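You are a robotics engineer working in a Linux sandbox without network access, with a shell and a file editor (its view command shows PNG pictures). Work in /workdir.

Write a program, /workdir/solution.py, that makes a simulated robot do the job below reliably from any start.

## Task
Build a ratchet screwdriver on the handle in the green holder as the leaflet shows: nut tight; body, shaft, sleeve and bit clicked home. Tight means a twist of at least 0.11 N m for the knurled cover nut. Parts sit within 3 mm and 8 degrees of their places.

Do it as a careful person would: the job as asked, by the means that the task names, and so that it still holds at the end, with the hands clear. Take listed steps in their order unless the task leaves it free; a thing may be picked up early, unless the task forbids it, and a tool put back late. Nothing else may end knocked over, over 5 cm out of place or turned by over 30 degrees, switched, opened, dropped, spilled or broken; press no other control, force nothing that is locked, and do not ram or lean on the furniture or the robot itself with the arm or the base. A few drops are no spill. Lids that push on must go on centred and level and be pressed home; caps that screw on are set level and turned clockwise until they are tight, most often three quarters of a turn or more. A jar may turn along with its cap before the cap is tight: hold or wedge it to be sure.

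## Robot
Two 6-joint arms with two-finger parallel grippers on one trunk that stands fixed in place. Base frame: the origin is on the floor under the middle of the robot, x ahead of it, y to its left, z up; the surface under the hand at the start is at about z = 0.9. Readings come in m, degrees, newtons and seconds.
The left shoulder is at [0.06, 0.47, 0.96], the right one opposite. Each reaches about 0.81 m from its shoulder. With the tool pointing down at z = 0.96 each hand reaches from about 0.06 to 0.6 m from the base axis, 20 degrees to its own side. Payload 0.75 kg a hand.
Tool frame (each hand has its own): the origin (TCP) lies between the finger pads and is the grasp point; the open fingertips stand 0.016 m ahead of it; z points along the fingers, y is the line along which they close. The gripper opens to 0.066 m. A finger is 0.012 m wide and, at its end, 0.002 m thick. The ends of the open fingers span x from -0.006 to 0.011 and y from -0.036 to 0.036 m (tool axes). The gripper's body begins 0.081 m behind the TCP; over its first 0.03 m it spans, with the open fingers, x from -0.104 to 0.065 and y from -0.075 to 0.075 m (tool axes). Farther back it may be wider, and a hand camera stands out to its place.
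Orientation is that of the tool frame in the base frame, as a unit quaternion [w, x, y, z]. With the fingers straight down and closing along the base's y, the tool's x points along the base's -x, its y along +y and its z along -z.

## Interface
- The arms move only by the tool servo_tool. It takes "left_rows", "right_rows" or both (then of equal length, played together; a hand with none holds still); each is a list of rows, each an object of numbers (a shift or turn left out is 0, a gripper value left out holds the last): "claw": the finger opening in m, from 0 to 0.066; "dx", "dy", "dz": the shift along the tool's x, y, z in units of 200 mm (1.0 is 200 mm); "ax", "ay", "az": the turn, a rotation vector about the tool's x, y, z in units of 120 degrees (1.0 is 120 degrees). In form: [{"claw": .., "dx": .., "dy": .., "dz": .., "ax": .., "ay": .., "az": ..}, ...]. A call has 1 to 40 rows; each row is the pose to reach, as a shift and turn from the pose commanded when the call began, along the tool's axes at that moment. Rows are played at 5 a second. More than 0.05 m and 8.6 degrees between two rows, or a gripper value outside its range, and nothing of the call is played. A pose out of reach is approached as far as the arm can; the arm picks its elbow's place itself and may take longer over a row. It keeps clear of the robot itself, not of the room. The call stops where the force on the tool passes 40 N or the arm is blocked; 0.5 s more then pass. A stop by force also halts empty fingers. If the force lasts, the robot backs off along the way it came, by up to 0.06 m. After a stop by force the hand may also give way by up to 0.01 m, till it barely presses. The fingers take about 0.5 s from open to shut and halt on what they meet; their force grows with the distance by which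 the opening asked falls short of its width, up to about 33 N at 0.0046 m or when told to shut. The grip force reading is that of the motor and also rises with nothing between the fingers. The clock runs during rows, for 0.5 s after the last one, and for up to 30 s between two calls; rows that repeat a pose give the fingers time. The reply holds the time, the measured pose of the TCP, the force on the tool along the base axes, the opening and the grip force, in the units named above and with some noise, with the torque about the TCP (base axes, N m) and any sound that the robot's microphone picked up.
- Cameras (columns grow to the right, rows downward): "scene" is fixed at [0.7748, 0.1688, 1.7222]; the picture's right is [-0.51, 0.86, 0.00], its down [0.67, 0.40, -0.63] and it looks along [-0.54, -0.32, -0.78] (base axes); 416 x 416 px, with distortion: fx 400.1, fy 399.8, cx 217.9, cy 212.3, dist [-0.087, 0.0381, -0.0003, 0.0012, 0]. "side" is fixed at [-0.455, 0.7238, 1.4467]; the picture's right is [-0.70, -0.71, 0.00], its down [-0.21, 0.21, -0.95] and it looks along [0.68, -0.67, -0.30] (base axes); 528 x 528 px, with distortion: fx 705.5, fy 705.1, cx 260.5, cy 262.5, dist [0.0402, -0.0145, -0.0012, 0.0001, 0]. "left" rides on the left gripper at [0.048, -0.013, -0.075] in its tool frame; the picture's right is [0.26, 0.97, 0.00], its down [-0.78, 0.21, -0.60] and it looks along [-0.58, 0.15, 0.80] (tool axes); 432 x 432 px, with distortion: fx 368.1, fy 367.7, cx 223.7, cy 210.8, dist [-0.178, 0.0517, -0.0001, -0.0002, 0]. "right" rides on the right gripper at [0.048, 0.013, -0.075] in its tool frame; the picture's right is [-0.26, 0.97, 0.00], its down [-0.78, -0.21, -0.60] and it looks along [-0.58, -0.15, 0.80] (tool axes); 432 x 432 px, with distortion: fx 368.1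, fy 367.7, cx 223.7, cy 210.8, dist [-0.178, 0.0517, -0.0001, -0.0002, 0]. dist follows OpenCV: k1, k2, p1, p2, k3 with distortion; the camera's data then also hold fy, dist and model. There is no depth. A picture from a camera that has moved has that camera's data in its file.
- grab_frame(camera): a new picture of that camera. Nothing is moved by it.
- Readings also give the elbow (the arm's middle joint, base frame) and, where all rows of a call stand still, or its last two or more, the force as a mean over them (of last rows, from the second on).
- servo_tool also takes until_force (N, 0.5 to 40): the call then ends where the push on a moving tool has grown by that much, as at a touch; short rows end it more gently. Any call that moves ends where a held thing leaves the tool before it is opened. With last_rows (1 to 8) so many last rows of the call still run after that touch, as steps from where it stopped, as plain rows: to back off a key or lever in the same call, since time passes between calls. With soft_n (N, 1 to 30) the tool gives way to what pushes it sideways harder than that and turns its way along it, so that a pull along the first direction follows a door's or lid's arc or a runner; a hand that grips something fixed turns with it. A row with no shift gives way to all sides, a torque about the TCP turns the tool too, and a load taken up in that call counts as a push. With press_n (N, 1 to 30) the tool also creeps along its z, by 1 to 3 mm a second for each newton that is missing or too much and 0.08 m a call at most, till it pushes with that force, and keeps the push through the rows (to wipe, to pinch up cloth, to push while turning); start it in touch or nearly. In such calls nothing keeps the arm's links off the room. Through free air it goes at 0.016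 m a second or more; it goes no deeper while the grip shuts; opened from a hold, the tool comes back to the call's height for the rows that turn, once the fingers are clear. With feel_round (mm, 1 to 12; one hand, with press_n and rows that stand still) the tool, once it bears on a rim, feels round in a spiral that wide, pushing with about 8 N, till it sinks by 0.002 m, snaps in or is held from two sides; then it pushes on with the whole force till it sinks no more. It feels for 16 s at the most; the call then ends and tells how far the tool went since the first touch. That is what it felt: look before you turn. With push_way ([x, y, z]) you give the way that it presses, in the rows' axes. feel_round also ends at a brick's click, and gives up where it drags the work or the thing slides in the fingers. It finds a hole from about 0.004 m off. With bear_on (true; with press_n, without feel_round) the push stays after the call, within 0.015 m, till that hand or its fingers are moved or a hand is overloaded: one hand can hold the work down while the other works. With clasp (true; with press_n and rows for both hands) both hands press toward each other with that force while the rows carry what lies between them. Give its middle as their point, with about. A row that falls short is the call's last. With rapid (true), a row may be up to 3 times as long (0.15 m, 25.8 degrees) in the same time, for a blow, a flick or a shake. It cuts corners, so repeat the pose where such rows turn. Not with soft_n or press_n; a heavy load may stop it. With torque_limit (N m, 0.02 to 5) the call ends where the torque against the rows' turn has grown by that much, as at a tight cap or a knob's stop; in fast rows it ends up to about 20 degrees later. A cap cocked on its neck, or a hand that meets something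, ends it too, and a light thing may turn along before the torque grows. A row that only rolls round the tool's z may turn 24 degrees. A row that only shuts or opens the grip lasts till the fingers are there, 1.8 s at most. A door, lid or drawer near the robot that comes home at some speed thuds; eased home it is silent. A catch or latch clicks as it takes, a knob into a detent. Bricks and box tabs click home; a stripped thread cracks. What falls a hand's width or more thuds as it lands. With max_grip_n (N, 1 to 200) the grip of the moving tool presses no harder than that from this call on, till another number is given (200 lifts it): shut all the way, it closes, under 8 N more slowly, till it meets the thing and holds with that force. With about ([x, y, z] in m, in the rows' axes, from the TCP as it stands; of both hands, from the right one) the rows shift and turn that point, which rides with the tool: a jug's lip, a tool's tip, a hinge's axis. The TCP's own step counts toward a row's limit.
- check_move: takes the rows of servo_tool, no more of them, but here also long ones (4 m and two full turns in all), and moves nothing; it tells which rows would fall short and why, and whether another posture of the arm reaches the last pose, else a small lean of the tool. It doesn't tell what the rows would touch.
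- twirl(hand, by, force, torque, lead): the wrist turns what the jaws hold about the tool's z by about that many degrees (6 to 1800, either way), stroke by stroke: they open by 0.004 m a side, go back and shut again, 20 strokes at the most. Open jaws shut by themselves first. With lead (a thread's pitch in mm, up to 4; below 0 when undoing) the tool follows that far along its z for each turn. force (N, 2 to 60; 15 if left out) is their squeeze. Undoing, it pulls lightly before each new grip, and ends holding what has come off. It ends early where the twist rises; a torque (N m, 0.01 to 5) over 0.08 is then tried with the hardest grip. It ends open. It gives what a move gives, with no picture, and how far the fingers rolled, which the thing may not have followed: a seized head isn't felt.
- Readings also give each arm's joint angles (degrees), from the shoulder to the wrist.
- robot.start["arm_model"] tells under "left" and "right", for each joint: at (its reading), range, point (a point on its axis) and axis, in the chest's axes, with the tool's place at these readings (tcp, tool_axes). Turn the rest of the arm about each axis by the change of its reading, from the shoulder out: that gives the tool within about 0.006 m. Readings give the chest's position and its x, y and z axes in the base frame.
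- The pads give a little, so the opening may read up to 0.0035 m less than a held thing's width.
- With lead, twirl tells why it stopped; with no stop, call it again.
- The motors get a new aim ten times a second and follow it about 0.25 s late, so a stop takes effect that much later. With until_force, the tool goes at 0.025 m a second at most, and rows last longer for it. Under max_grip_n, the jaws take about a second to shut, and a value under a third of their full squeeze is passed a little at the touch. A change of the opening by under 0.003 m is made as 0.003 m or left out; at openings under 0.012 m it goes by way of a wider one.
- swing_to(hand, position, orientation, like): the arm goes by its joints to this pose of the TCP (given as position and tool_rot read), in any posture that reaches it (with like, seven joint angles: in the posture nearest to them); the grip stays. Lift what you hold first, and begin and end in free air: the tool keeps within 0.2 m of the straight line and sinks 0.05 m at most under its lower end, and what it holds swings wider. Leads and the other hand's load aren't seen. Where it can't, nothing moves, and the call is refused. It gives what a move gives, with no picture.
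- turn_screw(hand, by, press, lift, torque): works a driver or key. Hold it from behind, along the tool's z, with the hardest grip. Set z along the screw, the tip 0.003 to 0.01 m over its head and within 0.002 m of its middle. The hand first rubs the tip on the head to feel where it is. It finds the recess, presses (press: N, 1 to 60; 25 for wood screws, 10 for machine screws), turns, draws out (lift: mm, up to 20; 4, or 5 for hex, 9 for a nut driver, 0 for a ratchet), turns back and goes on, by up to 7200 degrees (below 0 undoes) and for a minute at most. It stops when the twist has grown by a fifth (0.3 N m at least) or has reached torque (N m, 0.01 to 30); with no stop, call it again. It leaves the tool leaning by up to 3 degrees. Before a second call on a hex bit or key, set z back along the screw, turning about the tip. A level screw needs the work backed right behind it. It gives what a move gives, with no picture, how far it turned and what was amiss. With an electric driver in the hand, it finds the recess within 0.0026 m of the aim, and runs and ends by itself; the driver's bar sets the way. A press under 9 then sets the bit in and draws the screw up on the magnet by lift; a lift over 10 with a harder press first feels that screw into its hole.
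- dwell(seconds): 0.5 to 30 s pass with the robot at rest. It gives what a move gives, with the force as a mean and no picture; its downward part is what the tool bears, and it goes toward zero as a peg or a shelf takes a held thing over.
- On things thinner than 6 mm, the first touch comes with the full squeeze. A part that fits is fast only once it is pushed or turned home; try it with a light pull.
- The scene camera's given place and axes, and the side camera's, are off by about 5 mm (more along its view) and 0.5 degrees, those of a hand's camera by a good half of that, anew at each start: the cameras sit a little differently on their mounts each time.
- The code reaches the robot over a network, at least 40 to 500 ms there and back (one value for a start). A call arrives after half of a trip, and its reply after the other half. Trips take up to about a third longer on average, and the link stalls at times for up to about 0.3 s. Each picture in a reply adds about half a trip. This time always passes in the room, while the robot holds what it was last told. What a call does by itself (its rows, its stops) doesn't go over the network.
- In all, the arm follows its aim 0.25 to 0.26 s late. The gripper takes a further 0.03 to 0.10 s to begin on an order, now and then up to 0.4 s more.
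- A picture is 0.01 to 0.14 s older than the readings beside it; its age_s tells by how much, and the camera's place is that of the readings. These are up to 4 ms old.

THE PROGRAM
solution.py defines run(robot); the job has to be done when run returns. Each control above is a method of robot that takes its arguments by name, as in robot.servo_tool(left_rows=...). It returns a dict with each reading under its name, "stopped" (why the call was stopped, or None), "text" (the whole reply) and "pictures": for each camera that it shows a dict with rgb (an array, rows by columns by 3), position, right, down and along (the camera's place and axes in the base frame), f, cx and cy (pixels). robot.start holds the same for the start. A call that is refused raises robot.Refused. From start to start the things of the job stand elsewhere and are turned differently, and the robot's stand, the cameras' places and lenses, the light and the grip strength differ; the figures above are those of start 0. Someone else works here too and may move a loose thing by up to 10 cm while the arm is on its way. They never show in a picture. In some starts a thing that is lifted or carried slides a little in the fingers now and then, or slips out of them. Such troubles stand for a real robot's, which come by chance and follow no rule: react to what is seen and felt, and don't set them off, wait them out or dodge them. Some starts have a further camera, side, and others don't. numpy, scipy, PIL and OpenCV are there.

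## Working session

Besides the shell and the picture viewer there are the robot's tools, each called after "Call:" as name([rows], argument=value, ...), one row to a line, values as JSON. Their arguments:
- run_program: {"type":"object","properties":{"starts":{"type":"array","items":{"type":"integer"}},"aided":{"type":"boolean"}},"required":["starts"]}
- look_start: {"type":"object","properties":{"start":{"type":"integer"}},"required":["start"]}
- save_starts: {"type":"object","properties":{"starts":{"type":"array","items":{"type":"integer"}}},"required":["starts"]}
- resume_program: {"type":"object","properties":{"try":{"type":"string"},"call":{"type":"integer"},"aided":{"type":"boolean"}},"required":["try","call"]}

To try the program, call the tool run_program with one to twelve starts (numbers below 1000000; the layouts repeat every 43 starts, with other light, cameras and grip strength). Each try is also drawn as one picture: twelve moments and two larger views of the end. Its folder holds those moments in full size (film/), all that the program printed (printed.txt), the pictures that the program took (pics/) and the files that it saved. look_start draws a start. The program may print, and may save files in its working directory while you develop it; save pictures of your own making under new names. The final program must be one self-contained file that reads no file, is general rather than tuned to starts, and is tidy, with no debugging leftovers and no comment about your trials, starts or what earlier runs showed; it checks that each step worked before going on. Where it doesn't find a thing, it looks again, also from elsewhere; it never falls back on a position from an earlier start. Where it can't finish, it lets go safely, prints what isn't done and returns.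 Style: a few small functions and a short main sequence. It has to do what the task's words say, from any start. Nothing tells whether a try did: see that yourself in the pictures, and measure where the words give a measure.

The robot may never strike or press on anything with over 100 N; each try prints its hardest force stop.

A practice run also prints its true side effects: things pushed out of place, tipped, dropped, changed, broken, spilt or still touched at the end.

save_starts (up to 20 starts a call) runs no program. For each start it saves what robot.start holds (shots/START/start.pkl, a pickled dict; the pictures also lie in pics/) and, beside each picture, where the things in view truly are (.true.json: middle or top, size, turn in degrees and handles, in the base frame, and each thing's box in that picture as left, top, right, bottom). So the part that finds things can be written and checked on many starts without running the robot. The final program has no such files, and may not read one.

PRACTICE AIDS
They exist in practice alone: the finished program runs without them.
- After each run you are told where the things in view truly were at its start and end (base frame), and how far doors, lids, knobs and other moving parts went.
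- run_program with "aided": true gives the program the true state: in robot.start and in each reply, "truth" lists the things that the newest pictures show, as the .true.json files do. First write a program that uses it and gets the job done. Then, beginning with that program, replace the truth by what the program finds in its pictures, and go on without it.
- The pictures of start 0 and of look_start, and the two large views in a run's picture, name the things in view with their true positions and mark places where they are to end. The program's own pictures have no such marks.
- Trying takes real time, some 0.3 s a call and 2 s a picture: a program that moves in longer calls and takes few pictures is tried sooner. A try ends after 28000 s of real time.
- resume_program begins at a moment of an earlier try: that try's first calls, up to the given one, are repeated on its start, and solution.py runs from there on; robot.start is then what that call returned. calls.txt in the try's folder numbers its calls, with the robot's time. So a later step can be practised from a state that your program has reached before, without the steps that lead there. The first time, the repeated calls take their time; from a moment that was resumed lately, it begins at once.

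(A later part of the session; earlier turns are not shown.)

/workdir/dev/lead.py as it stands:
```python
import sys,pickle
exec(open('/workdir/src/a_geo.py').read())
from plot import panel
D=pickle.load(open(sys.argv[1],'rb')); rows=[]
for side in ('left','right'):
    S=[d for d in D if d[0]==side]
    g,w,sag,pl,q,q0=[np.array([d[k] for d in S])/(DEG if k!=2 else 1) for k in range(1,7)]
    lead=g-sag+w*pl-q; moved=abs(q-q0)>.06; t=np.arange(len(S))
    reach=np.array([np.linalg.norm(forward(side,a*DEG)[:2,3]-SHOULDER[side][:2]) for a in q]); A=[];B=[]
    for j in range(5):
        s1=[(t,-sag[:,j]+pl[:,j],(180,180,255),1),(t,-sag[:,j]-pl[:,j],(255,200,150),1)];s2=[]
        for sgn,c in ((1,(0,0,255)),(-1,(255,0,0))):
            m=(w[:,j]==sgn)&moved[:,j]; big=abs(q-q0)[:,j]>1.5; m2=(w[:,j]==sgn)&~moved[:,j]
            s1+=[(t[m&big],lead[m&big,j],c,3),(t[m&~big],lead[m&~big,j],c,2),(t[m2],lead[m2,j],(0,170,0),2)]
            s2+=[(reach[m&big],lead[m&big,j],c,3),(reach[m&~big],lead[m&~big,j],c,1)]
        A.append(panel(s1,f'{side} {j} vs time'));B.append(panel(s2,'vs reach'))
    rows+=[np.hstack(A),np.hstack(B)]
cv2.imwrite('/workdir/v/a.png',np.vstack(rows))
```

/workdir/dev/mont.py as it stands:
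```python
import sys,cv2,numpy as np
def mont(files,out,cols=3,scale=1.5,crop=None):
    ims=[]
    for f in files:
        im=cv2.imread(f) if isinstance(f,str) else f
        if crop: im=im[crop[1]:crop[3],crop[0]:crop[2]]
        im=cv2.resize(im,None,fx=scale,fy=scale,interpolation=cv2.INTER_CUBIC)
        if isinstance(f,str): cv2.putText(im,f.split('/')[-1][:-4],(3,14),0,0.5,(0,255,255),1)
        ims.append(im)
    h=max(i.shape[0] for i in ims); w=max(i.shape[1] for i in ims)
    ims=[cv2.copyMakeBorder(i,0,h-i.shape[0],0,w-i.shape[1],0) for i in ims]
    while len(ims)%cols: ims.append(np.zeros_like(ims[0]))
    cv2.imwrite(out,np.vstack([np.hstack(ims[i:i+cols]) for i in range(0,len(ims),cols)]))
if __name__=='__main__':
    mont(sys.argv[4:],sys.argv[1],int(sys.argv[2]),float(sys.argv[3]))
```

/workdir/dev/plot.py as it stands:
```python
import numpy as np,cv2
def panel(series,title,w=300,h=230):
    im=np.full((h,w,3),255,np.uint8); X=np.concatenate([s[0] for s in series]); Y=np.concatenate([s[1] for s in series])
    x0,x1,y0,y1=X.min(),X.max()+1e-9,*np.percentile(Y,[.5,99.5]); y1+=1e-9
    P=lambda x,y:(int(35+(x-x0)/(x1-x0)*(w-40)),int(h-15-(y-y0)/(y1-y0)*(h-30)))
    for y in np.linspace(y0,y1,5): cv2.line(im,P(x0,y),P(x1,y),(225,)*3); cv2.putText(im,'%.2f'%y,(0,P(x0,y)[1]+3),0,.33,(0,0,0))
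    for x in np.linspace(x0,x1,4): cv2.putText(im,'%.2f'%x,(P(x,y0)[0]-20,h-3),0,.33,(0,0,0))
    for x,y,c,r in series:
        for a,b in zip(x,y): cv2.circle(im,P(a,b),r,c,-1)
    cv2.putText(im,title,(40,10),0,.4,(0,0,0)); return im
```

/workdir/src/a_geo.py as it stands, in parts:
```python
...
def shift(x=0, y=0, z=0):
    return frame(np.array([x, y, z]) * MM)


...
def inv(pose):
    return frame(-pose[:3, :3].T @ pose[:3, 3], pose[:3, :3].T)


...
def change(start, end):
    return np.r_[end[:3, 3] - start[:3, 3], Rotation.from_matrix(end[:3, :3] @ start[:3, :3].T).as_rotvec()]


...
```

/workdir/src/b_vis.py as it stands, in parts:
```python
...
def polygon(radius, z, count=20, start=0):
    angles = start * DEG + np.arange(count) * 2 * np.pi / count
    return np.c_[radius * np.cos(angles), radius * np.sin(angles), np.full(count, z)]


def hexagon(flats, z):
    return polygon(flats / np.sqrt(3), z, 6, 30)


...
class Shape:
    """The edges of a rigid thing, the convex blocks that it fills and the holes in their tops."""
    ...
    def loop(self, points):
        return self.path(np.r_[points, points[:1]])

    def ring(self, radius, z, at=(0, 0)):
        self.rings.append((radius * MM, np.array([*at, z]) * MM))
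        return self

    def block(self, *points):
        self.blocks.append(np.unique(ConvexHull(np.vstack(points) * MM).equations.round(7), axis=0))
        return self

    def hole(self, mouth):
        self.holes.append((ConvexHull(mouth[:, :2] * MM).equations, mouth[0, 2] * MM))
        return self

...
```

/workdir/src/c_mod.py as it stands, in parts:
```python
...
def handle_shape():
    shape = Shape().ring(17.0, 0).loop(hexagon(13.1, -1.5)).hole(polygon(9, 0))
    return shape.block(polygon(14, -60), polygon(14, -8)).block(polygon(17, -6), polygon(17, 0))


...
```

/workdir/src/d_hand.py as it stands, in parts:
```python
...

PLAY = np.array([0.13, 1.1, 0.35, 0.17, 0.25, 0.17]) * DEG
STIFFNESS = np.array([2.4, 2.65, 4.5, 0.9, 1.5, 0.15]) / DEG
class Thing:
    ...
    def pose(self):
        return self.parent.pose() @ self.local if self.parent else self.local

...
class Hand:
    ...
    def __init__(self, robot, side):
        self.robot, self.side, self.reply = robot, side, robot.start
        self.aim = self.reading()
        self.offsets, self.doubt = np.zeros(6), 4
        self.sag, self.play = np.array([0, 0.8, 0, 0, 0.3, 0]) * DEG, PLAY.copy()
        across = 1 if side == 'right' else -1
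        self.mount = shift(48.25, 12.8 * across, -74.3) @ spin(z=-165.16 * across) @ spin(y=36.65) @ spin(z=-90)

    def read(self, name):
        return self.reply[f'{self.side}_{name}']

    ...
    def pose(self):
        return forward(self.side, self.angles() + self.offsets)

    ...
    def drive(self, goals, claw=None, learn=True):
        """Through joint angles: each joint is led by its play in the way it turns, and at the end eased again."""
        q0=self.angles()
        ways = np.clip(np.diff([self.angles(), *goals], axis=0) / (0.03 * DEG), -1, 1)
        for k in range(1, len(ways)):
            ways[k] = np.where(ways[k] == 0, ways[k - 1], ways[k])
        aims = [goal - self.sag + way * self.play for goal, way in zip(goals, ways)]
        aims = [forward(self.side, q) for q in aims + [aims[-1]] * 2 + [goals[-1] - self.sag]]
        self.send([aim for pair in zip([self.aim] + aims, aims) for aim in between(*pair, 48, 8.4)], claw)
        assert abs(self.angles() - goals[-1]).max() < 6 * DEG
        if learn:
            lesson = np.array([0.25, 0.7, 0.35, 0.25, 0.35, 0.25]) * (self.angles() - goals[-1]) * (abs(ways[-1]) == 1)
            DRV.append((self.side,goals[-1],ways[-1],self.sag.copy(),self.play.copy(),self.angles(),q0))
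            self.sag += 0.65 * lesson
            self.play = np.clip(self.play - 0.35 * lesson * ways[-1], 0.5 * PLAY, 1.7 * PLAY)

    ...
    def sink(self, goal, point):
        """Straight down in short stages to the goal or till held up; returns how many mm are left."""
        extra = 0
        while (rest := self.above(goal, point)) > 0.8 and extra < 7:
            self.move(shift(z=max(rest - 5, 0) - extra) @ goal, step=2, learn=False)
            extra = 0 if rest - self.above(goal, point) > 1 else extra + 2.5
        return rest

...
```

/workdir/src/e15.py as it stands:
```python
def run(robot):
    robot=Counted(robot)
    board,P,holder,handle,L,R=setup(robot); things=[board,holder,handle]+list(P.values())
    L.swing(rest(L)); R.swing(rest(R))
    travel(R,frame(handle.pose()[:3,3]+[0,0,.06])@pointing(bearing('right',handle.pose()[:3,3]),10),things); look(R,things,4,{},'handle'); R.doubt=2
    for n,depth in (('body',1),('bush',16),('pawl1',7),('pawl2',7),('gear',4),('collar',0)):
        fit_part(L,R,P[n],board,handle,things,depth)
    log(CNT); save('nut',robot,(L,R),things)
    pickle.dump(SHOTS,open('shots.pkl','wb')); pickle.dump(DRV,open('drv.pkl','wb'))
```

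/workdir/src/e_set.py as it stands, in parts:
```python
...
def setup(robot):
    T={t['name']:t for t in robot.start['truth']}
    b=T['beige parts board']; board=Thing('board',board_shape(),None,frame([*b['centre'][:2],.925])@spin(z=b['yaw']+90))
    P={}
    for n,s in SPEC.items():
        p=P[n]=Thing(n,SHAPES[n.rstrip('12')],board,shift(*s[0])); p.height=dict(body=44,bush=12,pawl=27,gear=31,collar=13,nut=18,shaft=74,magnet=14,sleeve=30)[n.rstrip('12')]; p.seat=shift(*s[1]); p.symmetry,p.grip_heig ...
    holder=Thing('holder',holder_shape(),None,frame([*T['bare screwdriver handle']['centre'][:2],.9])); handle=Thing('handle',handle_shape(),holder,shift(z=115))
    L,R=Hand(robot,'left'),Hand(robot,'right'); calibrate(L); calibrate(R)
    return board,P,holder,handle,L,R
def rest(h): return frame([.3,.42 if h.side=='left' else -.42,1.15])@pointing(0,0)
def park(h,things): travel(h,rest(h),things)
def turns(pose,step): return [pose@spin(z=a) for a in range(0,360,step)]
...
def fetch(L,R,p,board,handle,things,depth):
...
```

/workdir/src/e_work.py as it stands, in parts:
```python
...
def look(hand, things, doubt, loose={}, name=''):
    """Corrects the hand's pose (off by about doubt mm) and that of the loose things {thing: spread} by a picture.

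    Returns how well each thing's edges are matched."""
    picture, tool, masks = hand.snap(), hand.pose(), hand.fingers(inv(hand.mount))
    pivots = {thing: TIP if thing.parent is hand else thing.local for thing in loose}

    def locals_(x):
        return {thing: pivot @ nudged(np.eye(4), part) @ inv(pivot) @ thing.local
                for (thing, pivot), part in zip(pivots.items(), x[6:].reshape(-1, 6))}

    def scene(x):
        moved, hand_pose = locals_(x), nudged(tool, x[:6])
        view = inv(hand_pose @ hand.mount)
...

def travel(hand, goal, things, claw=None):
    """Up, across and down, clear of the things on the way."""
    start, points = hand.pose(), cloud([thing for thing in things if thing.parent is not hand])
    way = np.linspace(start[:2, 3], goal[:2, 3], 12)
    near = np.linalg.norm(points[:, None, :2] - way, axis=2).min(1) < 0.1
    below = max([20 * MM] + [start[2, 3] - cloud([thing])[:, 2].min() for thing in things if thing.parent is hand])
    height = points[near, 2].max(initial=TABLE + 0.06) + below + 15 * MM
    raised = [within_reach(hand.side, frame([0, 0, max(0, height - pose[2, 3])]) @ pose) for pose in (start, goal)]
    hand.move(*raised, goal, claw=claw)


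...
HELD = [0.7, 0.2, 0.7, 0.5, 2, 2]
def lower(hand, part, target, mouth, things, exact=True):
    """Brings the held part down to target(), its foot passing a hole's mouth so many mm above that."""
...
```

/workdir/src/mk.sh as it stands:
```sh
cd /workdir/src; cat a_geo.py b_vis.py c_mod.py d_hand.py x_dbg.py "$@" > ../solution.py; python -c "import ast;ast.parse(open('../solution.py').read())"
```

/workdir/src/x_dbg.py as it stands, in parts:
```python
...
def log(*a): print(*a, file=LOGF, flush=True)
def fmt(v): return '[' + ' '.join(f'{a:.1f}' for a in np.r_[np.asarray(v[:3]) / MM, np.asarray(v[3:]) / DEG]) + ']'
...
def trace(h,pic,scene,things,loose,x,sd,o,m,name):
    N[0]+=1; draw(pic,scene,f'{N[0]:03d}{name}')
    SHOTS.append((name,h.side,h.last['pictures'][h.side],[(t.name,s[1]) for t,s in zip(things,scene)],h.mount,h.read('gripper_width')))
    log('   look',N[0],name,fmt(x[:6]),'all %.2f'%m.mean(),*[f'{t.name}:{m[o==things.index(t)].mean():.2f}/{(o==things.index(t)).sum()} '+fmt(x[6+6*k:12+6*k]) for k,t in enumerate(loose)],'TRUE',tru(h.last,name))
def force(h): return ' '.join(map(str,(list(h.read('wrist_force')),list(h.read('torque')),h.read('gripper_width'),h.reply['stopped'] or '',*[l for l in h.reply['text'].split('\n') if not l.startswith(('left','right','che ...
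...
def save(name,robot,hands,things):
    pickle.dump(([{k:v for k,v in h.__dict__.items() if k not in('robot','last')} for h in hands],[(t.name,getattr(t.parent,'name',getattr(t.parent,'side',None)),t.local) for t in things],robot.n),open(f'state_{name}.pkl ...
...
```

```bash
cd /workdir; grep -v -e _hover -e _at -e _over -e _near -e grip -e direct -e 'from stand' -e again -e ' left ' runs/015_start3/log.txt | cut -c1-170; python dev/lead.py runs/015_start3/drv.pkl
```

```text
   look 1 handle [0.2 -2.7 0.2 1.3 2.0 1.2] all 0.76 TRUE [0.373, -0.17] y-90 t0 z[0.908, 1.015]
  entered [0.0 -0.6 -0.8 0.2 0.1 -0.1] [1.3, -2.6, 3.9] [-0.01, -0.05, 0.01] 0.0298 
   look 6 body_staged [-0.2 0.6 0.1 0.2 0.1 0.0] all 0.69 body:0.72/280 [-0.2 0.6 -1.0 -0.2 -0.7 -0.1] TRUE [0.337, -0.033] y-90 t0 z[0.925, 0.969]
  entered [1.0 1.1 -3.6 -0.8 0.8 0.3] [-1.1, -0.7, -2.3] [0.09, -0.05, -0.04] 0.0296 
  down [0.1 0.9 0.4 0.1 0.1 -0.1] [2.9, 2.0, 0.0] [0.02, 0.03, -0.03] 0.0296 
   look 11 body_left [-0.2 -0.2 0.2 -0.0 0.0 -0.0] all 0.70 body:0.67/270 [0.2 0.1 0.7 0.0 0.1 0.1] TRUE [0.373, -0.17] y-90 t0 z[0.997, 1.041]
   look 12 body_push [-0.2 0.3 0.1 0.0 -0.0 -0.3] all 0.64 body:0.57/266 [0.1 -0.0 0.2 -0.2 -0.3 -0.3] TRUE [0.373, -0.17] y-90 t0 z[0.997, 1.041]
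      press 12 [-0.09  0.04  0.08  0.14 -0.03  0.07] [-1.8, -1.2, 17.5] [-0.07, 0.05, -0.06] 0.0206 
      press 18 [-0.14  0.21 -0.02  0.06  0.03  0.02] [1.1, 0.1, 28.4] [-0.29, 0.19, -0.03] 0.0206  heard: snap
   look 13 body_pushed [-0.7 -0.9 -0.3 0.2 -0.3 0.1] all 0.66 body:0.63/263 [0.3 0.0 -0.9 0.5 -0.6 0.0] TRUE [0.373, -0.17] y-90 t0 z[0.995, 1.039]
  entered [1.0 1.1 -0.3 0.3 0.4 0.3] [0.9, -2.5, 5.0] [0.1, 0.12, 0.01] 0.0129 
   look 18 bush_staged [-0.3 -0.3 -0.4 0.0 -0.5 0.2] all 0.68 bush:0.88/103 [0.1 -0.5 -0.3 0.3 -0.0 -0.0] TRUE [0.339, -0.033] y-120 t0 z[0.925, 0.937]
  entered [0.3 -0.2 -1.6 -0.8 0.9 -0.2] [-2.5, -2.5, -3.2] [0.15, -0.11, 0.05] 0.0129 
  down [0.7 0.3 14.8 -0.0 -0.1 -0.0] [3.3, 2.9, 1.1] [-0.02, 0.07, -0.01] 0.0129 
   look 23 bush_left [-0.0 -0.4 0.3 -0.1 0.1 -0.1] all 0.64 bush:0.64/45 [0.0 -0.1 -1.7 0.1 0.1 -0.0] TRUE [0.373, -0.17] y-125 t0 z[1.019, 1.031]
  entered [2.5 -0.2 1.1 0.6 0.1 0.0] [2.0, -3.5, 6.2] [0.19, 0.13, -0.07] 0.0037 
   look 28 pawl1_staged [-0.1 0.1 0.0 0.0 0.0 -0.0] all 0.76 pawl1:0.67/65 [-0.2 0.1 0.1 0.5 -0.1 1.2] TRUE [0.341, -0.034] y150 t0 z[0.925, 0.952] | [0.332, 0.115] y-90 
  entered [0.4 -0.2 -1.8 -1.1 0.9 -0.4] [-2.9, -4.1, -4.1] [0.17, -0.08, 0.0] 0.0037 
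  down [-0.1 0.9 6.1 -0.0 0.1 0.0] [-1.5, -2.4, -3.5] [0.15, -0.04, 0.02] 0.0037 
   look 33 pawl1_left [-1.3 -2.9 0.1 0.9 -0.2 0.2] all 0.55 pawl1:0.70/24 [0.0 -0.2 -2.1 0.3 0.1 -1.0] TRUE [0.373, -0.158] y90 t2 z[1.019, 1.046] | [0.332, 0.115] y-90 t
      settle 13 [0.1 -0.5 1.1 0.8 -0.5 -0.9]
  entered [0.3 1.1 0.7 0.7 0.4 -0.2] [3.2, -4.3, 4.9] [0.06, 0.11, -0.06] 0.0037 
   look 38 pawl2_staged [-0.0 0.2 -0.2 0.0 -0.0 0.0] all 0.78 pawl2:0.70/65 [-0.1 0.4 0.1 0.4 0.1 1.1] TRUE [0.373, -0.158] y90 t2 z[1.019, 1.046] | [0.339, -0.033] y150 
  entered [0.7 0.6 -2.1 -1.1 1.0 -0.0] [-3.4, -3.8, -3.9] [0.12, -0.11, 0.04] 0.0037 
  down [0.8 -0.8 7.3 0.2 -0.1 -0.1] [0.5, 0.6, -0.3] [0.06, -0.05, 0.06] 0.0037 
   look 43 pawl2_left [-1.6 0.5 -0.1 -0.3 -0.4 -0.0] all 0.63 pawl2:0.72/27 [0.1 0.2 -1.0 -0.2 0.1 0.0] TRUE [0.374, -0.158] y90 t2 z[1.019, 1.046] | [0.375, -0.179] y89 
  entered [-2.4 -2.3 0.1 0.3 0.1 -0.2] [-2.7, 5.1, 1.1] [0.02, -0.03, 0.0] 0.01 
   look 48 gear_staged [0.5 0.3 -0.7 -0.1 -0.3 0.3] all 0.67 gear:0.70/97 [0.4 0.0 -0.2 -0.5 -0.9 -0.1] TRUE [0.336, -0.036] y-89 t0 z[0.925, 0.956]
      settle 15 [0.1 0.5 -2.9 0.2 0.2 -0.1]
  entered [0.9 0.4 -3.5 -0.7 0.3 0.2] [0.9, 1.2, -1.2] [-0.06, 0.17, 0.02] 0.0099 
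  down [0.4 0.2 4.7 -0.1 -0.2 0.1] [-2.9, -1.7, -1.7] [0.13, -0.1, -0.01] 0.0099 
   look 53 gear_left [-0.7 -0.9 0.3 0.1 0.0 -0.0] all 0.53 gear:0.65/72 [-0.1 0.1 -1.1 -0.3 0.1 0.1] TRUE [0.375, -0.167] y-89 t2 z[1.022, 1.054]
  entered [-0.3 0.5 -1.5 -0.8 0.8 0.1] [2.6, 2.4, -0.2] [-0.09, 0.14, 0.01] 0.0376 
  down [-0.6 -0.3 -0.2 -0.0 0.0 -0.2] [1.1, 1.7, -2.0] [0.07, 0.03, 0.0] 0.0376 
   look 58 collar_left [-0.2 -0.6 0.2 -0.0 -0.2 0.2] all 0.56 collar:0.51/176 [-0.4 -0.1 -0.1 -0.4 0.4 -0.0] TRUE [0.375, -0.167] y-92 t2 z[1.019, 1.033]
[0, 5, 0, 6, 3, 1, 0, 1, 0, 2, 1, 0, 1, 2, 5, 9, 0, 13, 1, 4, 2, 1, 6, 1, 7, 15, 1, 0, 3]
SAVED nut call 312
```

View /workdir/v/a.png

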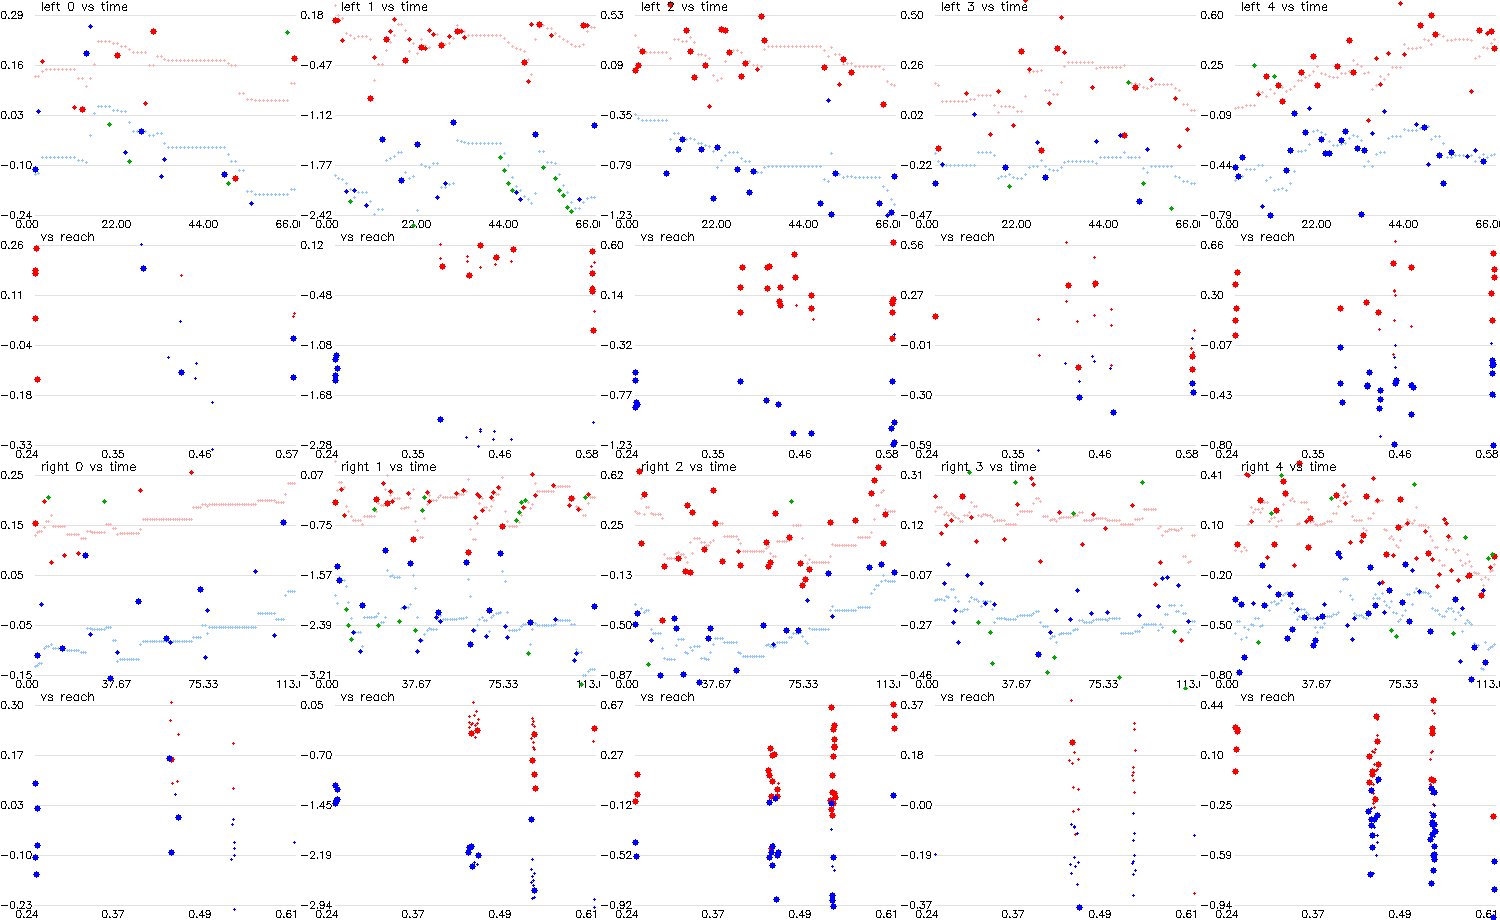

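```bash
cd /workdir/src; python - <<'E'
s=open('d_hand.py').read()
s=s.replace("PLAY = np.array([0.13, 1.1, 0.35, 0.17, 0.25, 0.17])","PLAY = np.array([0.11, 1.0, 0.42, 0.17, 0.3, 0.17])").replace("np.array([0, 0.8, 0, 0, 0.3, 0])","np.array([0, 1.25, 0.25, 0, 0.1, 0])")
s=s.replace("np.array([0.25, 0.7, 0.35, 0.25, 0.35, 0.25])","np.array([0.2, 0.5, 0.25, 0.2, 0.25, 0.2])").replace("0.65 * lesson","0.55 * lesson").replace("0.35 * lesson","0.45 * lesson")
open('d_hand.py','w').write(s)
s=open('c_mod.py').read()
s=s.replace("""    shape = Shape().ring(17.0, 0).loop(hexagon(13.1, -1.5)).hole(polygon(9, 0))
    return shape.block(polygon(14, -60), polygon(14, -8)).block(polygon(17, -6), polygon(17, 0))""","""    shape = Shape().ring(17.0, 107).loop(hexagon(13.1, 105.5)).hole(polygon(9, 107))
    return shape.block(polygon(14, 47), polygon(14, 99)).block(polygon(17, 101), polygon(17, 107))""")
open('c_mod.py','w').write(s)
s=open('e_work.py').read()
s=s.replace("    pivots = {thing","    loose = {**loose, **{thing: [0.2, 0.2, 0.02, 0.4, 0.4, 0.7] for thing in things if thing.name == 'handle'}}\n    pivots = {thing")
s=s.replace("travel(hand, goal, things, claw=None):","travel(hand, goal, things, claw=None, learn=True):").replace("goal, claw=claw)","goal, claw=claw, learn=learn)")
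open('e_work.py','w').write(s)
s=open('e_set.py').read()
s=s.replace("holder,shift(z=115))","holder,shift(z=8))").replace("p.seat=shift(*s[1])","p.seat=shift(z=107)@shift(*s[1])").replace("travel(h,rest(h),things)","travel(h,rest(h),things,learn=False)")
s=s.replace("*1.3)","*.8)")
open('e_set.py','w').write(s)
s=open('x_dbg.py').read()
s=s.replace("for k,t in enumerate(loose)],","for k,t in enumerate(loose) if (o==things.index(t)).any() and t.name!='handle'],'H',*[fmt(change(shift(z=8),t.local)) for t in things if t.name=='handle'],")
open('x_dbg.py','w').write(s)
s=open('e15.py').read().replace("+[0,0,.06]","+[0,0,.167]").replace("    log(CNT); save(","""    p=P['nut']; seat=fetch(L,R,p,board,handle,things,6); tgt=lambda:handle.pose()@seat
    lower(R,p,tgt,p.mouth,things); log(R.sink(tgt()@inv(p.local),p.local),fmt(change(tgt(),p.pose())),force(R)); look(R,things,.7,{p:HELD},'nut_on')
    log(CNT); save(""")
open('e15.py','w').write(s)
E
sh mk.sh e_work.py e_set.py e15.py
```

```text
(no output)
```

Call:
run_program(starts=[3], aided=true)

```text
start 3: the program crashed; ended at 333 s after 174 calls; force stops 0; side effects: rs pawl1 is still touched; picture: runs/016_start3/film.png
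truly, at the start (base frame, m): small bronze bush middle [0.332, 0.205, 0.931], turned -90.0 degrees; steel pawl middle [0.332, 0.16, 0.929], turned -90.0 degrees; steel pawl middle [0.332, 0.115, 0.929], turned -90.0 degrees; ratchet gear middle [0.392, 0.136, 0.932], turned -90.0 degrees; fluted selector collar middle [0.392, 0.038, 0.932], turned -90.0 degrees; rod magnet middle [0.332, 0.07, 0.928], turned -90.0 degrees; ratchet body middle [0.392, 0.196, 0.927], turned -90.0 degrees; knurled cover nut middle [0.392, -0.02, 0.934], turned -90.0 degrees; screwdriver shaft middle [0.392, 0.086, 0.95], turned -90.0 degrees; bit holder sleeve middle [0.332, 0.025, 0.94], turned -90.0 degrees; new cross-head bit middle [0.356, -0.079, 0.903], turned -97.0 degrees; bare screwdriver handle middle [0.373, -0.17, 0.962], turned -90.0 degrees; beige parts board middle [0.362, 0.095, 0.912], turned -90.0 degrees; screwdriver leaflet middle [0.571, -0.199, 1.033], turned -86.0 degrees
truly, at the end (base frame, m): small bronze bush middle [0.337, -0.004, 0.931], turned -128.0 degrees; steel pawl middle [0.373, -0.16, 1.033], turned 90.0 degrees; steel pawl middle [0.336, -0.03, 0.938], turned 120.0 degrees; ratchet gear middle [0.392, 0.135, 0.932], turned -90.0 degrees; fluted selector collar middle [0.392, 0.037, 0.932], turned -90.0 degrees; rod magnet middle [0.332, 0.07, 0.928], turned -90.0 degrees; ratchet body middle [0.373, -0.169, 1.017], turned -90.0 degrees; knurled cover nut middle [0.392, -0.021, 0.934], turned -90.0 degrees; screwdriver shaft middle [0.392, 0.085, 0.95], turned -90.0 degrees; bit holder sleeve middle [0.332, 0.025, 0.94], turned -90.0 degrees; new cross-head bit middle [0.356, -0.079, 0.903], turned -97.0 degrees; beige parts board middle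 [0.362, 0.095, 0.912], turned -90.0 degrees; bare screwdriver handle middle [0.373, -0.17, 0.962], turned -90.0 degrees; deep nineteen millimetre socket middle [0.374, -0.581, 0.938], turned -99.0 degrees; screwdriver leaflet middle [0.571, -0.199, 1.033], turned -86.0 degrees; deep twenty-four millimetre socket middle [0.449, -0.581, 0.938], turned -79.0 degrees
Traceback (most recent call last):
  File "solution.py", line 748, in run
    fit_part(L,R,P[n],board,handle,things,depth)
    ~~~~~~~~^^^^^^^^^^^^^^^^^^^^^^^^^^^^^^^^^^^^
  File "solution.py", line 735, in fit_part
    n=p.name; seat=fetch(L,R,p,board,handle,things,depth); tgt=lambda:handle.pose()@seat
                   ~~~~~^^^^^^^^^^^^^^^^^^^^^^^^^^^^^^^^^
  File "solution.py", line 724, in fetch
    lower(L,p,lambda:t2,-stand[2,3]/MM,things,p.name=='shaft')
    ~~~~~^^^^^^^^^^^^^^^^^^^^^^^^^^^^^^^^^^^^^^^^^^^^^^^^^^^^^
  File "solution.py", line 672, in lower
    hand.move(tool(mouth + 5))
    ~~~~~~~~~^^^^^^^^^^^^^^^^^
  File "solution.py", line 415, in move
    self.drive(way, claw, learn)
    ~~~~~~~~~~^^^^^^^^^^^^^^^^^^
  File "solution.py", line 399, in drive
    assert abs(self.angles() - goals[-1]).max() < 6 * DEG
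           ^^^^^^^^^^^^^^^^^^^^^^^^^^^^^^^^^^^^^^^^^^^^^^
AssertionError
```

```bash
cd /workdir; grep -v -e _hover -e _at -e _over -e _near -e grip -e direct -e 'from stand' -e again -e ' left ' -e _staged runs/016_start3/log.txt | cut -c1-200; cd runs/016_start3; python ../../dev/mont.py ../../v/a.png 3 0.6 *pawl2_left.jpg *gear_near.jpg *gear_left.jpg *collar_left.jpg *nut_over.jpg *nut_on.jpg
```

```text
   look 1 handle [0.2 -2.8 0.2 1.3 2.0 1.2] all 0.77 H [0.0 0.0 0.0 0.0 0.0 0.0] TRUE [0.373, -0.17] y-90 t0 z[0.908, 1.015]
  entered [-0.9 -0.5 -0.7 0.4 0.4 -0.0] [1.0, -3.8, 4.3] [0.03, -0.06, 0.0] 0.0298 
  entered [0.6 0.7 -1.7 0.1 0.7 -0.0] [2.2, 3.0, 1.9] [-0.1, 0.13, -0.03] 0.0296 
  down [0.6 0.4 1.4 -0.0 -0.1 0.0] [1.7, 1.5, -0.8] [0.01, 0.06, -0.02] 0.0296 
   look 11 body_left [0.0 -0.3 0.2 0.0 -0.0 0.1] all 0.71 body:0.68/274 [-0.2 0.4 0.7 -0.1 -0.1 -0.0] H [0.0 -0.0 0.0 -0.2 -0.1 0.0] TRUE [0.373, -0.17] y-90 t0 z[0.997, 1.041]
   look 12 body_push [-0.7 0.1 0.2 0.0 -0.1 -0.3] all 0.67 body:0.61/265 [0.1 0.1 0.1 -0.2 -0.3 -0.0] H [0.0 0.0 0.0 -0.2 0.0 0.0] TRUE [0.373, -0.17] y-90 t0 z[0.997, 1.041]
      press 12 [-0.05  0.13  0.06  0.03 -0.08 -0.05] [-0.8, -0.3, 20.0] [-0.26, 0.16, -0.02] 0.0206  heard: snap
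   look 13 body_pushed [-0.0 -0.5 -0.2 0.0 0.0 0.0] all 0.67 body:0.63/269 [0.1 0.0 -0.7 0.5 -1.0 0.1] H [0.0 -0.0 0.0 0.0 -0.1 -0.0] TRUE [0.373, -0.17] y-90 t0 z[0.995, 1.039]
  entered [1.5 0.0 0.2 0.4 0.5 -0.3] [-2.4, 2.9, 1.3] [0.05, -0.03, 0.02] 0.0129 
  entered [0.3 -0.2 -3.5 -1.3 0.8 -0.0] [1.2, 1.7, 0.5] [0.0, 0.02, 0.02] 0.0 
  down [0.3 0.1 16.5 -1.3 0.8 -0.0] [1.2, 1.7, 0.5] [0.0, 0.02, 0.02] 0.0 
   look 23 bush_left [0.2 -0.2 -0.0 -0.1 0.1 0.0] all 0.60 bush:0.19/46 [0.1 -0.3 -3.0 0.2 0.0 -0.0] H [-0.1 -0.0 0.0 -0.5 0.3 -0.0] TRUE [0.337, -0.004] y-128 t0 z[0.925, 0.937]
  entered [2.5 -0.2 1.2 0.1 -0.3 0.5] [1.2, -0.3, 6.4] [0.07, 0.07, -0.02] 0.0037 
  entered [-0.9 3.3 -2.4 -1.2 2.8 -1.9] [3.2, 3.5, 3.4] [-0.09, 0.15, -0.06] 0.0037 
  down [-0.6 0.9 5.9 0.2 1.3 -1.9] [-1.2, -1.2, -2.9] [0.12, -0.08, 0.0] 0.0037 
   look 33 pawl1_left [0.4 0.2 -2.6 -0.3 -0.2 0.0] all 0.28 pawl1:0.20/52 [0.2 0.4 -4.4 -0.2 0.2 0.6] H [-0.2 -0.1 0.0 -0.2 -0.4 0.0] TRUE [0.373, -0.16] y90 t1 z[1.019, 1.046] | [0.332, 0.115] y-90 t[ WARN:0@0.009] global loadsave.cpp:275 findDecoder imread_('*pawl2_left.jpg'): can't open/read file: check file path/integrity
Traceback (most recent call last):
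  File "/workdir/runs/016_start3/../../dev/mont.py", line 15, in <module>
    mont(sys.argv[4:],sys.argv[1],int(sys.argv[2]),float(sys.argv[3]))
    ~~~~^^^^^^^^^^^^^^^^^^^^^^^^^^^^^^^^^^^^^^^^^^^^^^^^^^^^^^^^^^^^^^
  File "/workdir/runs/016_start3/../../dev/mont.py", line 7, in mont
    im=cv2.resize(im,None,fx=scale,fy=scale,interpolation=cv2.INTER_CUBIC)
cv2.error: OpenCV(4.12.0) /io/opencv/modules/imgproc/src/resize.cpp:4208: error: (-215:Assertion failed) !ssize.empty() in function 'resize'
```

View /workdir/v/a.png

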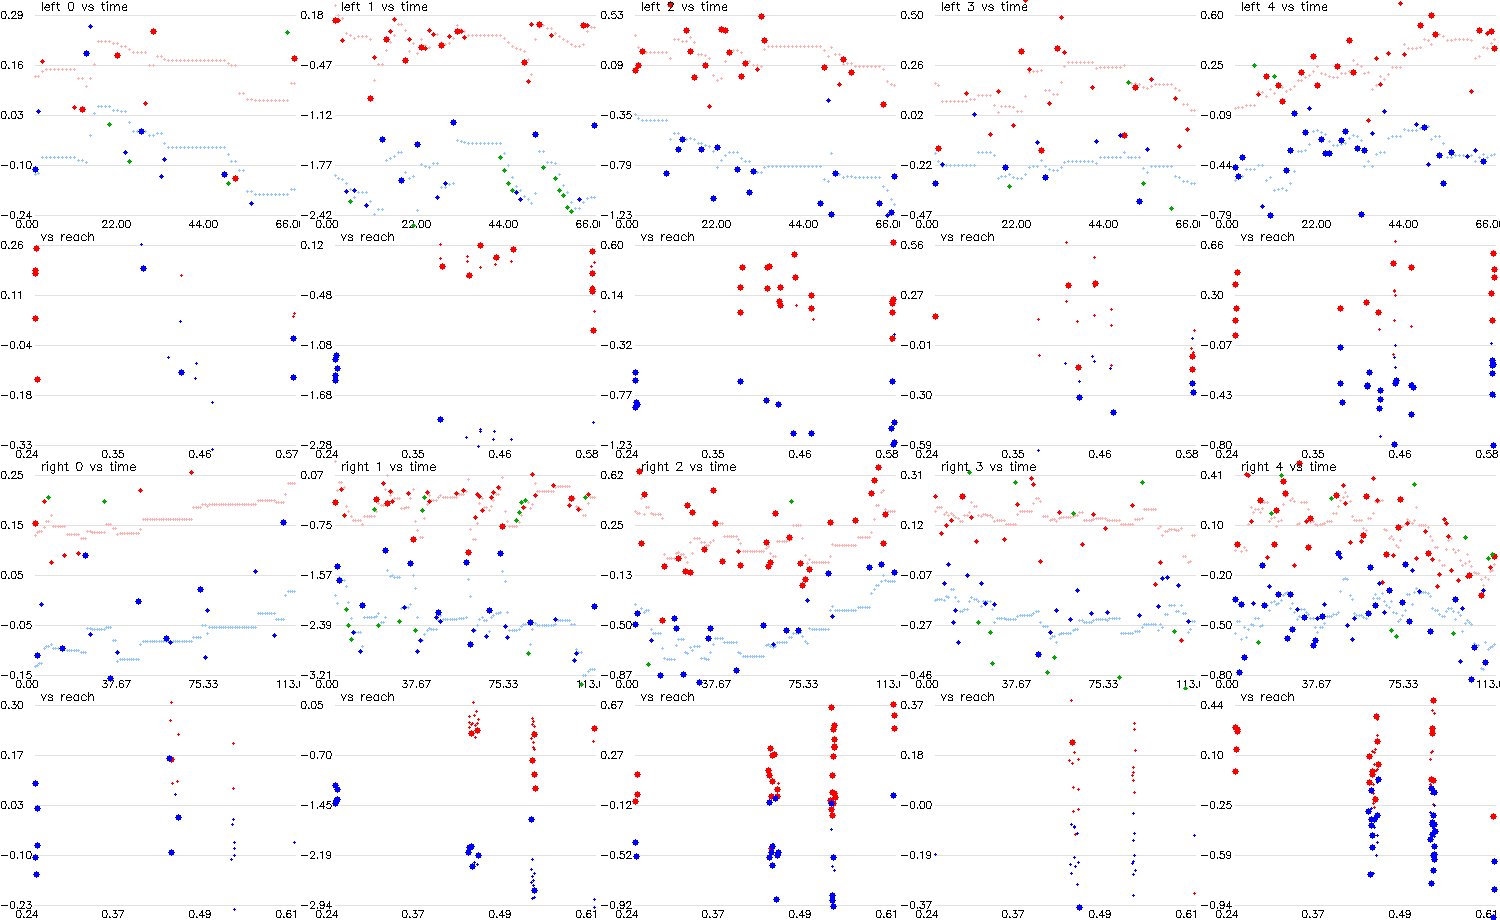

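```bash
cd /workdir; sed -n '/^bush direct/,$p' runs/016_start3/log.txt | cut -c1-210; cat runs/016_start3/printed.txt | head; cd runs/016_start3; python ../../dev/mont.py ../../v/a.png 3 0.55 018*.jpg 019*.jpg 020*.jpg 021*.jpg 032*.jpg 033*.jpg
```

```text
bush direct 461 [68. 64. 11.  1. 95. -7.] [44.  8. 81.  0. 81. -1.]
  from stand 3 [58. 27. 74. -2. 70. 14.] [44.  8. 81.  0. 81. -1.]
  left 14 [-44.  -4. 119.  -0.  45.   1.] [-59.  32.  66.  -6.  62.  18.]
   look 14 bush_hover [1.9 -0.9 1.6 0.2 0.4 -0.5] all 0.82 bush:0.78/95 [-0.1 -0.0 -0.0 0.1 -0.0 0.0] H [0.1 0.0 0.0 -0.3 0.1 -0.0] TRUE [0.332, 0.205] y-90 t0 z[0.925, 0.937]
   look 15 bush_at [-0.0 0.1 -0.2 0.0 0.0 0.0] all 0.81 bush:0.80/115 [0.0 0.1 -0.1 0.0 0.1 0.0] H [0.1 0.0 0.0 -0.3 0.1 -0.0] TRUE [0.332, 0.205] y-90 t0 z[0.925, 0.937]
  grip 12.9
   look 16 bush_over [-1.4 -0.5 0.4 -0.2 -0.2 0.5] all 0.63 bush:0.91/84 [-0.2 0.1 0.3 -0.1 -0.1 0.3] H [0.1 0.0 0.0 -0.3 0.1 -0.0] TRUE [0.338, -0.034] y-120 t0 z[0.936, 0.948]
   look 17 bush_near [-0.1 0.6 0.4 0.0 0.3 -0.0] all 0.63 bush:0.91/84 [-0.0 0.0 0.0 -0.0 -0.0 0.0] H [0.1 0.0 0.0 -0.3 -0.0 -0.0] TRUE [0.339, -0.032] y-120 t0 z[0.929, 0.941]
  entered [1.5 0.0 0.2 0.4 0.5 -0.3] [-2.4, 2.9, 1.3] [0.05, -0.03, 0.02] 0.0129 
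   look 18 bush_staged [-0.2 -0.6 -0.8 0.3 -0.4 0.1] all 0.68 bush:0.86/102 [0.0 -0.6 -0.4 0.5 -0.1 -0.0] H [0.1 0.0 0.0 -0.3 -0.0 -0.0] TRUE [0.339, -0.034] y-120 t0 z[0.925, 0.937]
  again 3 [58. 27. 74. -3. 69. 14.] [44.  8. 81.  0. 81. -1.]
   look 19 bush_hover [-1.9 0.5 1.4 0.2 -0.0 -0.0] all 0.54 bush:0.05/85 [-0.5 -0.6 -0.0 0.0 -0.1 0.0] H [0.1 0.0 0.0 0.2 0.1 -0.0] TRUE [0.337, -0.004] y-128 t0 z[0.925, 0.937]
   look 20 bush_at [-0.3 0.3 0.2 -0.1 0.0 -0.1] all 0.48 bush:0.07/110 [-0.4 0.8 0.0 0.0 0.0 0.0] H [0.1 0.0 0.0 0.2 0.1 -0.0] TRUE [0.337, -0.004] y-128 t0 z[0.925, 0.937]
  grip 0.0
   look 21 bush_over [2.6 -0.3 -1.7 -0.2 -0.0 0.4] all 0.63 bush:0.15/17 [-0.9 -0.1 -0.4 0.0 -0.4 -0.1] H [0.1 0.0 0.0 0.2 0.1 -0.0] TRUE [0.337, -0.004] y-128 t0 z[0.925, 0.937]
   look 22 bush_near [-0.1 0.1 0.2 0.1 0.0 -0.1] all 0.63 bush:0.14/17 [0.0 -0.0 0.0 0.0 0.0 0.0] H [-0.0 0.0 0.0 -0.4 0.1 -0.0] TRUE [0.337, -0.004] y-128 t0 z[0.925, 0.937]
  entered [0.3 -0.2 -3.5 -1.3 0.8 -0.0] [1.2, 1.7, 0.5] [0.0, 0.02, 0.02] 0.0 
  down [0.3 0.1 16.5 -1.3 0.8 -0.0] [1.2, 1.7, 0.5] [0.0, 0.02, 0.02] 0.0 
   look 23 bush_left [0.2 -0.2 -0.0 -0.1 0.1 0.0] all 0.60 bush:0.19/46 [0.1 -0.3 -3.0 0.2 0.0 -0.0] H [-0.1 -0.0 0.0 -0.5 0.3 -0.0] TRUE [0.337, -0.004] y-128 t0 z[0.925, 0.937]
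pawl1 direct 468 [ 69.  63.  11. -10. 102.  67.] [48. 12. 75. -8. 87. 48.]
  from stand 5 [57. 26. 73.  0. 71. -3.] [48. 12. 75. -8. 87. 48.]
  left 40 [-57.   6. 106.  20.  58. -66.] [-55.  41.  49. -18.  82.  67.]
   look 24 pawl1_hover [1.0 0.6 0.2 0.0 0.5 -0.1] all 0.77 pawl1:0.66/50 [0.0 -0.1 -0.0 0.3 0.1 -0.6] H [-0.1 -0.1 0.0 -0.5 0.3 0.0] TRUE [0.332, 0.16] y-90 t0 z[0.916, 0.943] | [0.332, 0.115] y-90 t0 z[0.916, 
   look 25 pawl1_at [-0.2 -0.0 0.0 0.0 -0.1 -0.1] all 0.74 pawl1:0.65/58 [-0.1 0.2 0.0 0.3 -0.1 0.3] H [-0.1 -0.1 0.0 -0.5 0.3 0.0] TRUE [0.332, 0.16] y-90 t0 z[0.916, 0.943] | [0.332, 0.115] y-90 t0 z[0.916, 0
  grip 3.7
   look 26 pawl1_over [-2.4 0.2 -0.2 0.3 -0.2 0.3] all 0.79 pawl1:0.67/25 [-0.1 0.1 -0.4 -0.2 1.2 -0.2] H [-0.1 -0.1 0.0 -0.5 0.3 0.0] TRUE [0.337, -0.032] y150 t0 z[0.937, 0.964] | [0.332, 0.115] y-90 t0 z[0.9
   look 27 pawl1_near [0.3 0.4 -0.1 -0.1 0.1 -0.0] all 0.76 pawl1:0.66/25 [0.0 0.0 -0.0 -0.0 0.1 -0.0] H [-0.1 -0.1 0.0 -0.5 0.3 0.0] TRUE [0.339, -0.033] y150 t1 z[0.925, 0.952] | [0.332, 0.115] y-90 t0 z[0.91
  entered [2.5 -0.2 1.2 0.1 -0.3 0.5] [1.2, -0.3, 6.4] [0.07, 0.07, -0.02] 0.0037 
   look 28 pawl1_staged [-0.6 -0.3 -0.2 -0.0 -0.0 0.0] all 0.76 pawl1:0.68/68 [0.2 -0.1 0.4 0.7 0.4 1.0] H [-0.1 -0.1 0.0 -0.5 0.3 0.0] TRUE [0.34, -0.035] y150 t0 z[0.925, 0.952] | [0.332, 0.115] y-90 t0 z[0.9
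  again 5 [57. 26. 73.  0. 71. -4.] [48. 12. 75. -8. 87. 48.]
   look 29 pawl1_hover [-2.4 0.1 1.6 0.3 0.2 -0.3] all 0.67 pawl1:0.71/62 [0.7 0.0 -0.0 -0.3 0.2 -1.7] H [-0.1 -0.1 0.0 -0.5 0.3 0.0] TRUE [0.34, -0.035] y150 t0 z[0.925, 0.952] | [0.332, 0.115] y-90 t0 z[0.916
   look 30 pawl1_at [-0.6 0.5 0.4 -0.0 0.0 0.1] all 0.67 pawl1:0.81/76 [0.0 -0.1 -0.0 -0.1 0.0 0.0] H [-0.1 -0.1 0.0 -0.5 0.3 0.0] TRUE [0.34, -0.035] y150 t0 z[0.925, 0.952] | [0.332, 0.115] y-90 t0 z[0.916, 0
  grip 3.7
   look 31 pawl1_over [2.4 -1.2 3.1 0.0 -0.0 -0.1] all 0.54 pawl1:0.81/21 [0.1 0.1 0.1 -0.0 -0.3 0.8] H [-0.1 -0.1 0.0 -0.5 0.3 0.0] TRUE [0.378, -0.158] y90 t1 z[1.054, 1.081] | [0.332, 0.115] y-90 t0 z[0.916,
   look 32 pawl1_near [0.1 -0.2 -0.4 0.1 0.0 0.0] all 0.26 pawl1:0.59/20 [-0.0 -0.0 -0.0 0.0 0.1 -0.0] H [-0.2 -0.1 0.0 -0.2 -0.0 -0.1] TRUE [0.375, -0.159] y90 t1 z[1.043, 1.07] | [0.332, 0.115] y-90 t0 z[0.91
  entered [-0.9 3.3 -2.4 -1.2 2.8 -1.9] [3.2, 3.5, 3.4] [-0.09, 0.15, -0.06] 0.0037 
  down [-0.6 0.9 5.9 0.2 1.3 -1.9] [-1.2, -1.2, -2.9] [0.12, -0.08, 0.0] 0.0037 
   look 33 pawl1_left [0.4 0.2 -2.6 -0.3 -0.2 0.0] all 0.28 pawl1:0.20/52 [0.2 0.4 -4.4 -0.2 0.2 0.6] H [-0.2 -0.1 0.0 -0.2 -0.4 0.0] TRUE [0.373, -0.16] y90 t1 z[1.019, 1.046] | [0.332, 0.115] y-90 t0 z[0.916,
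pawl2 direct 476 [ 69.  62.  11. -14. 101.  66.] [47.  9. 65. -8. 99. 50.]
  from stand 15 [60. 24. 77. -8. 66. 33.] [47.  9. 65. -8. 99. 50.]
  left 469 [-54.  18.  87.   4.  72. -55.] [-60.  60.  11.  -5. 109.  89.]
   look 34 pawl2_hover [3.0 -1.4 0.9 0.0 0.2 0.1] all 0.70 pawl2:0.66/45 [-0.3 -0.1 -0.0 0.3 0.0 -0.6] H [-0.2 -0.1 0.0 -0.3 -0.1 0.2] TRUE [0.373, -0.16] y90 t1 z[1.019, 1.046] | [0.332, 0.115] y-90 t0 z[0.916
   look 35 pawl2_at [-0.5 0.1 -0.1 -0.0 0.1 -0.0] all 0.70 pawl2:0.68/58 [-0.1 0.1 -0.0 0.1 0.0 0.1] H [-0.2 -0.1 0.0 -0.3 -0.1 0.2] TRUE [0.373, -0.16] y90 t1 z[1.019, 1.046] | [0.332, 0.115] y-90 t0 z[0.916, 
  grip 3.7
   look 36 pawl2_over [-1.8 0.5 -1.9 0.4 0.1 0.2] all 0.74 pawl2:0.73/26 [0.2 -0.0 0.0 -0.0 -0.9 -0.2] H [-0.2 -0.1 0.0 -0.3 -0.1 0.2] TRUE [0.373, -0.16] y90 t1 z[1.019, 1.046] | [0.333, -0.027] y120 t0 z[0.94
Traceback (most recent call last):
  File "solution.py", line 748, in run
    fit_part(L,R,P[n],board,handle,things,depth)
    ~~~~~~~~^^^^^^^^^^^^^^^^^^^^^^^^^^^^^^^^^^^^
  File "solution.py", line 735, in fit_part
    n=p.name; seat=fetch(L,R,p,board,handle,things,depth); tgt=lambda:handle.pose()@seat
```

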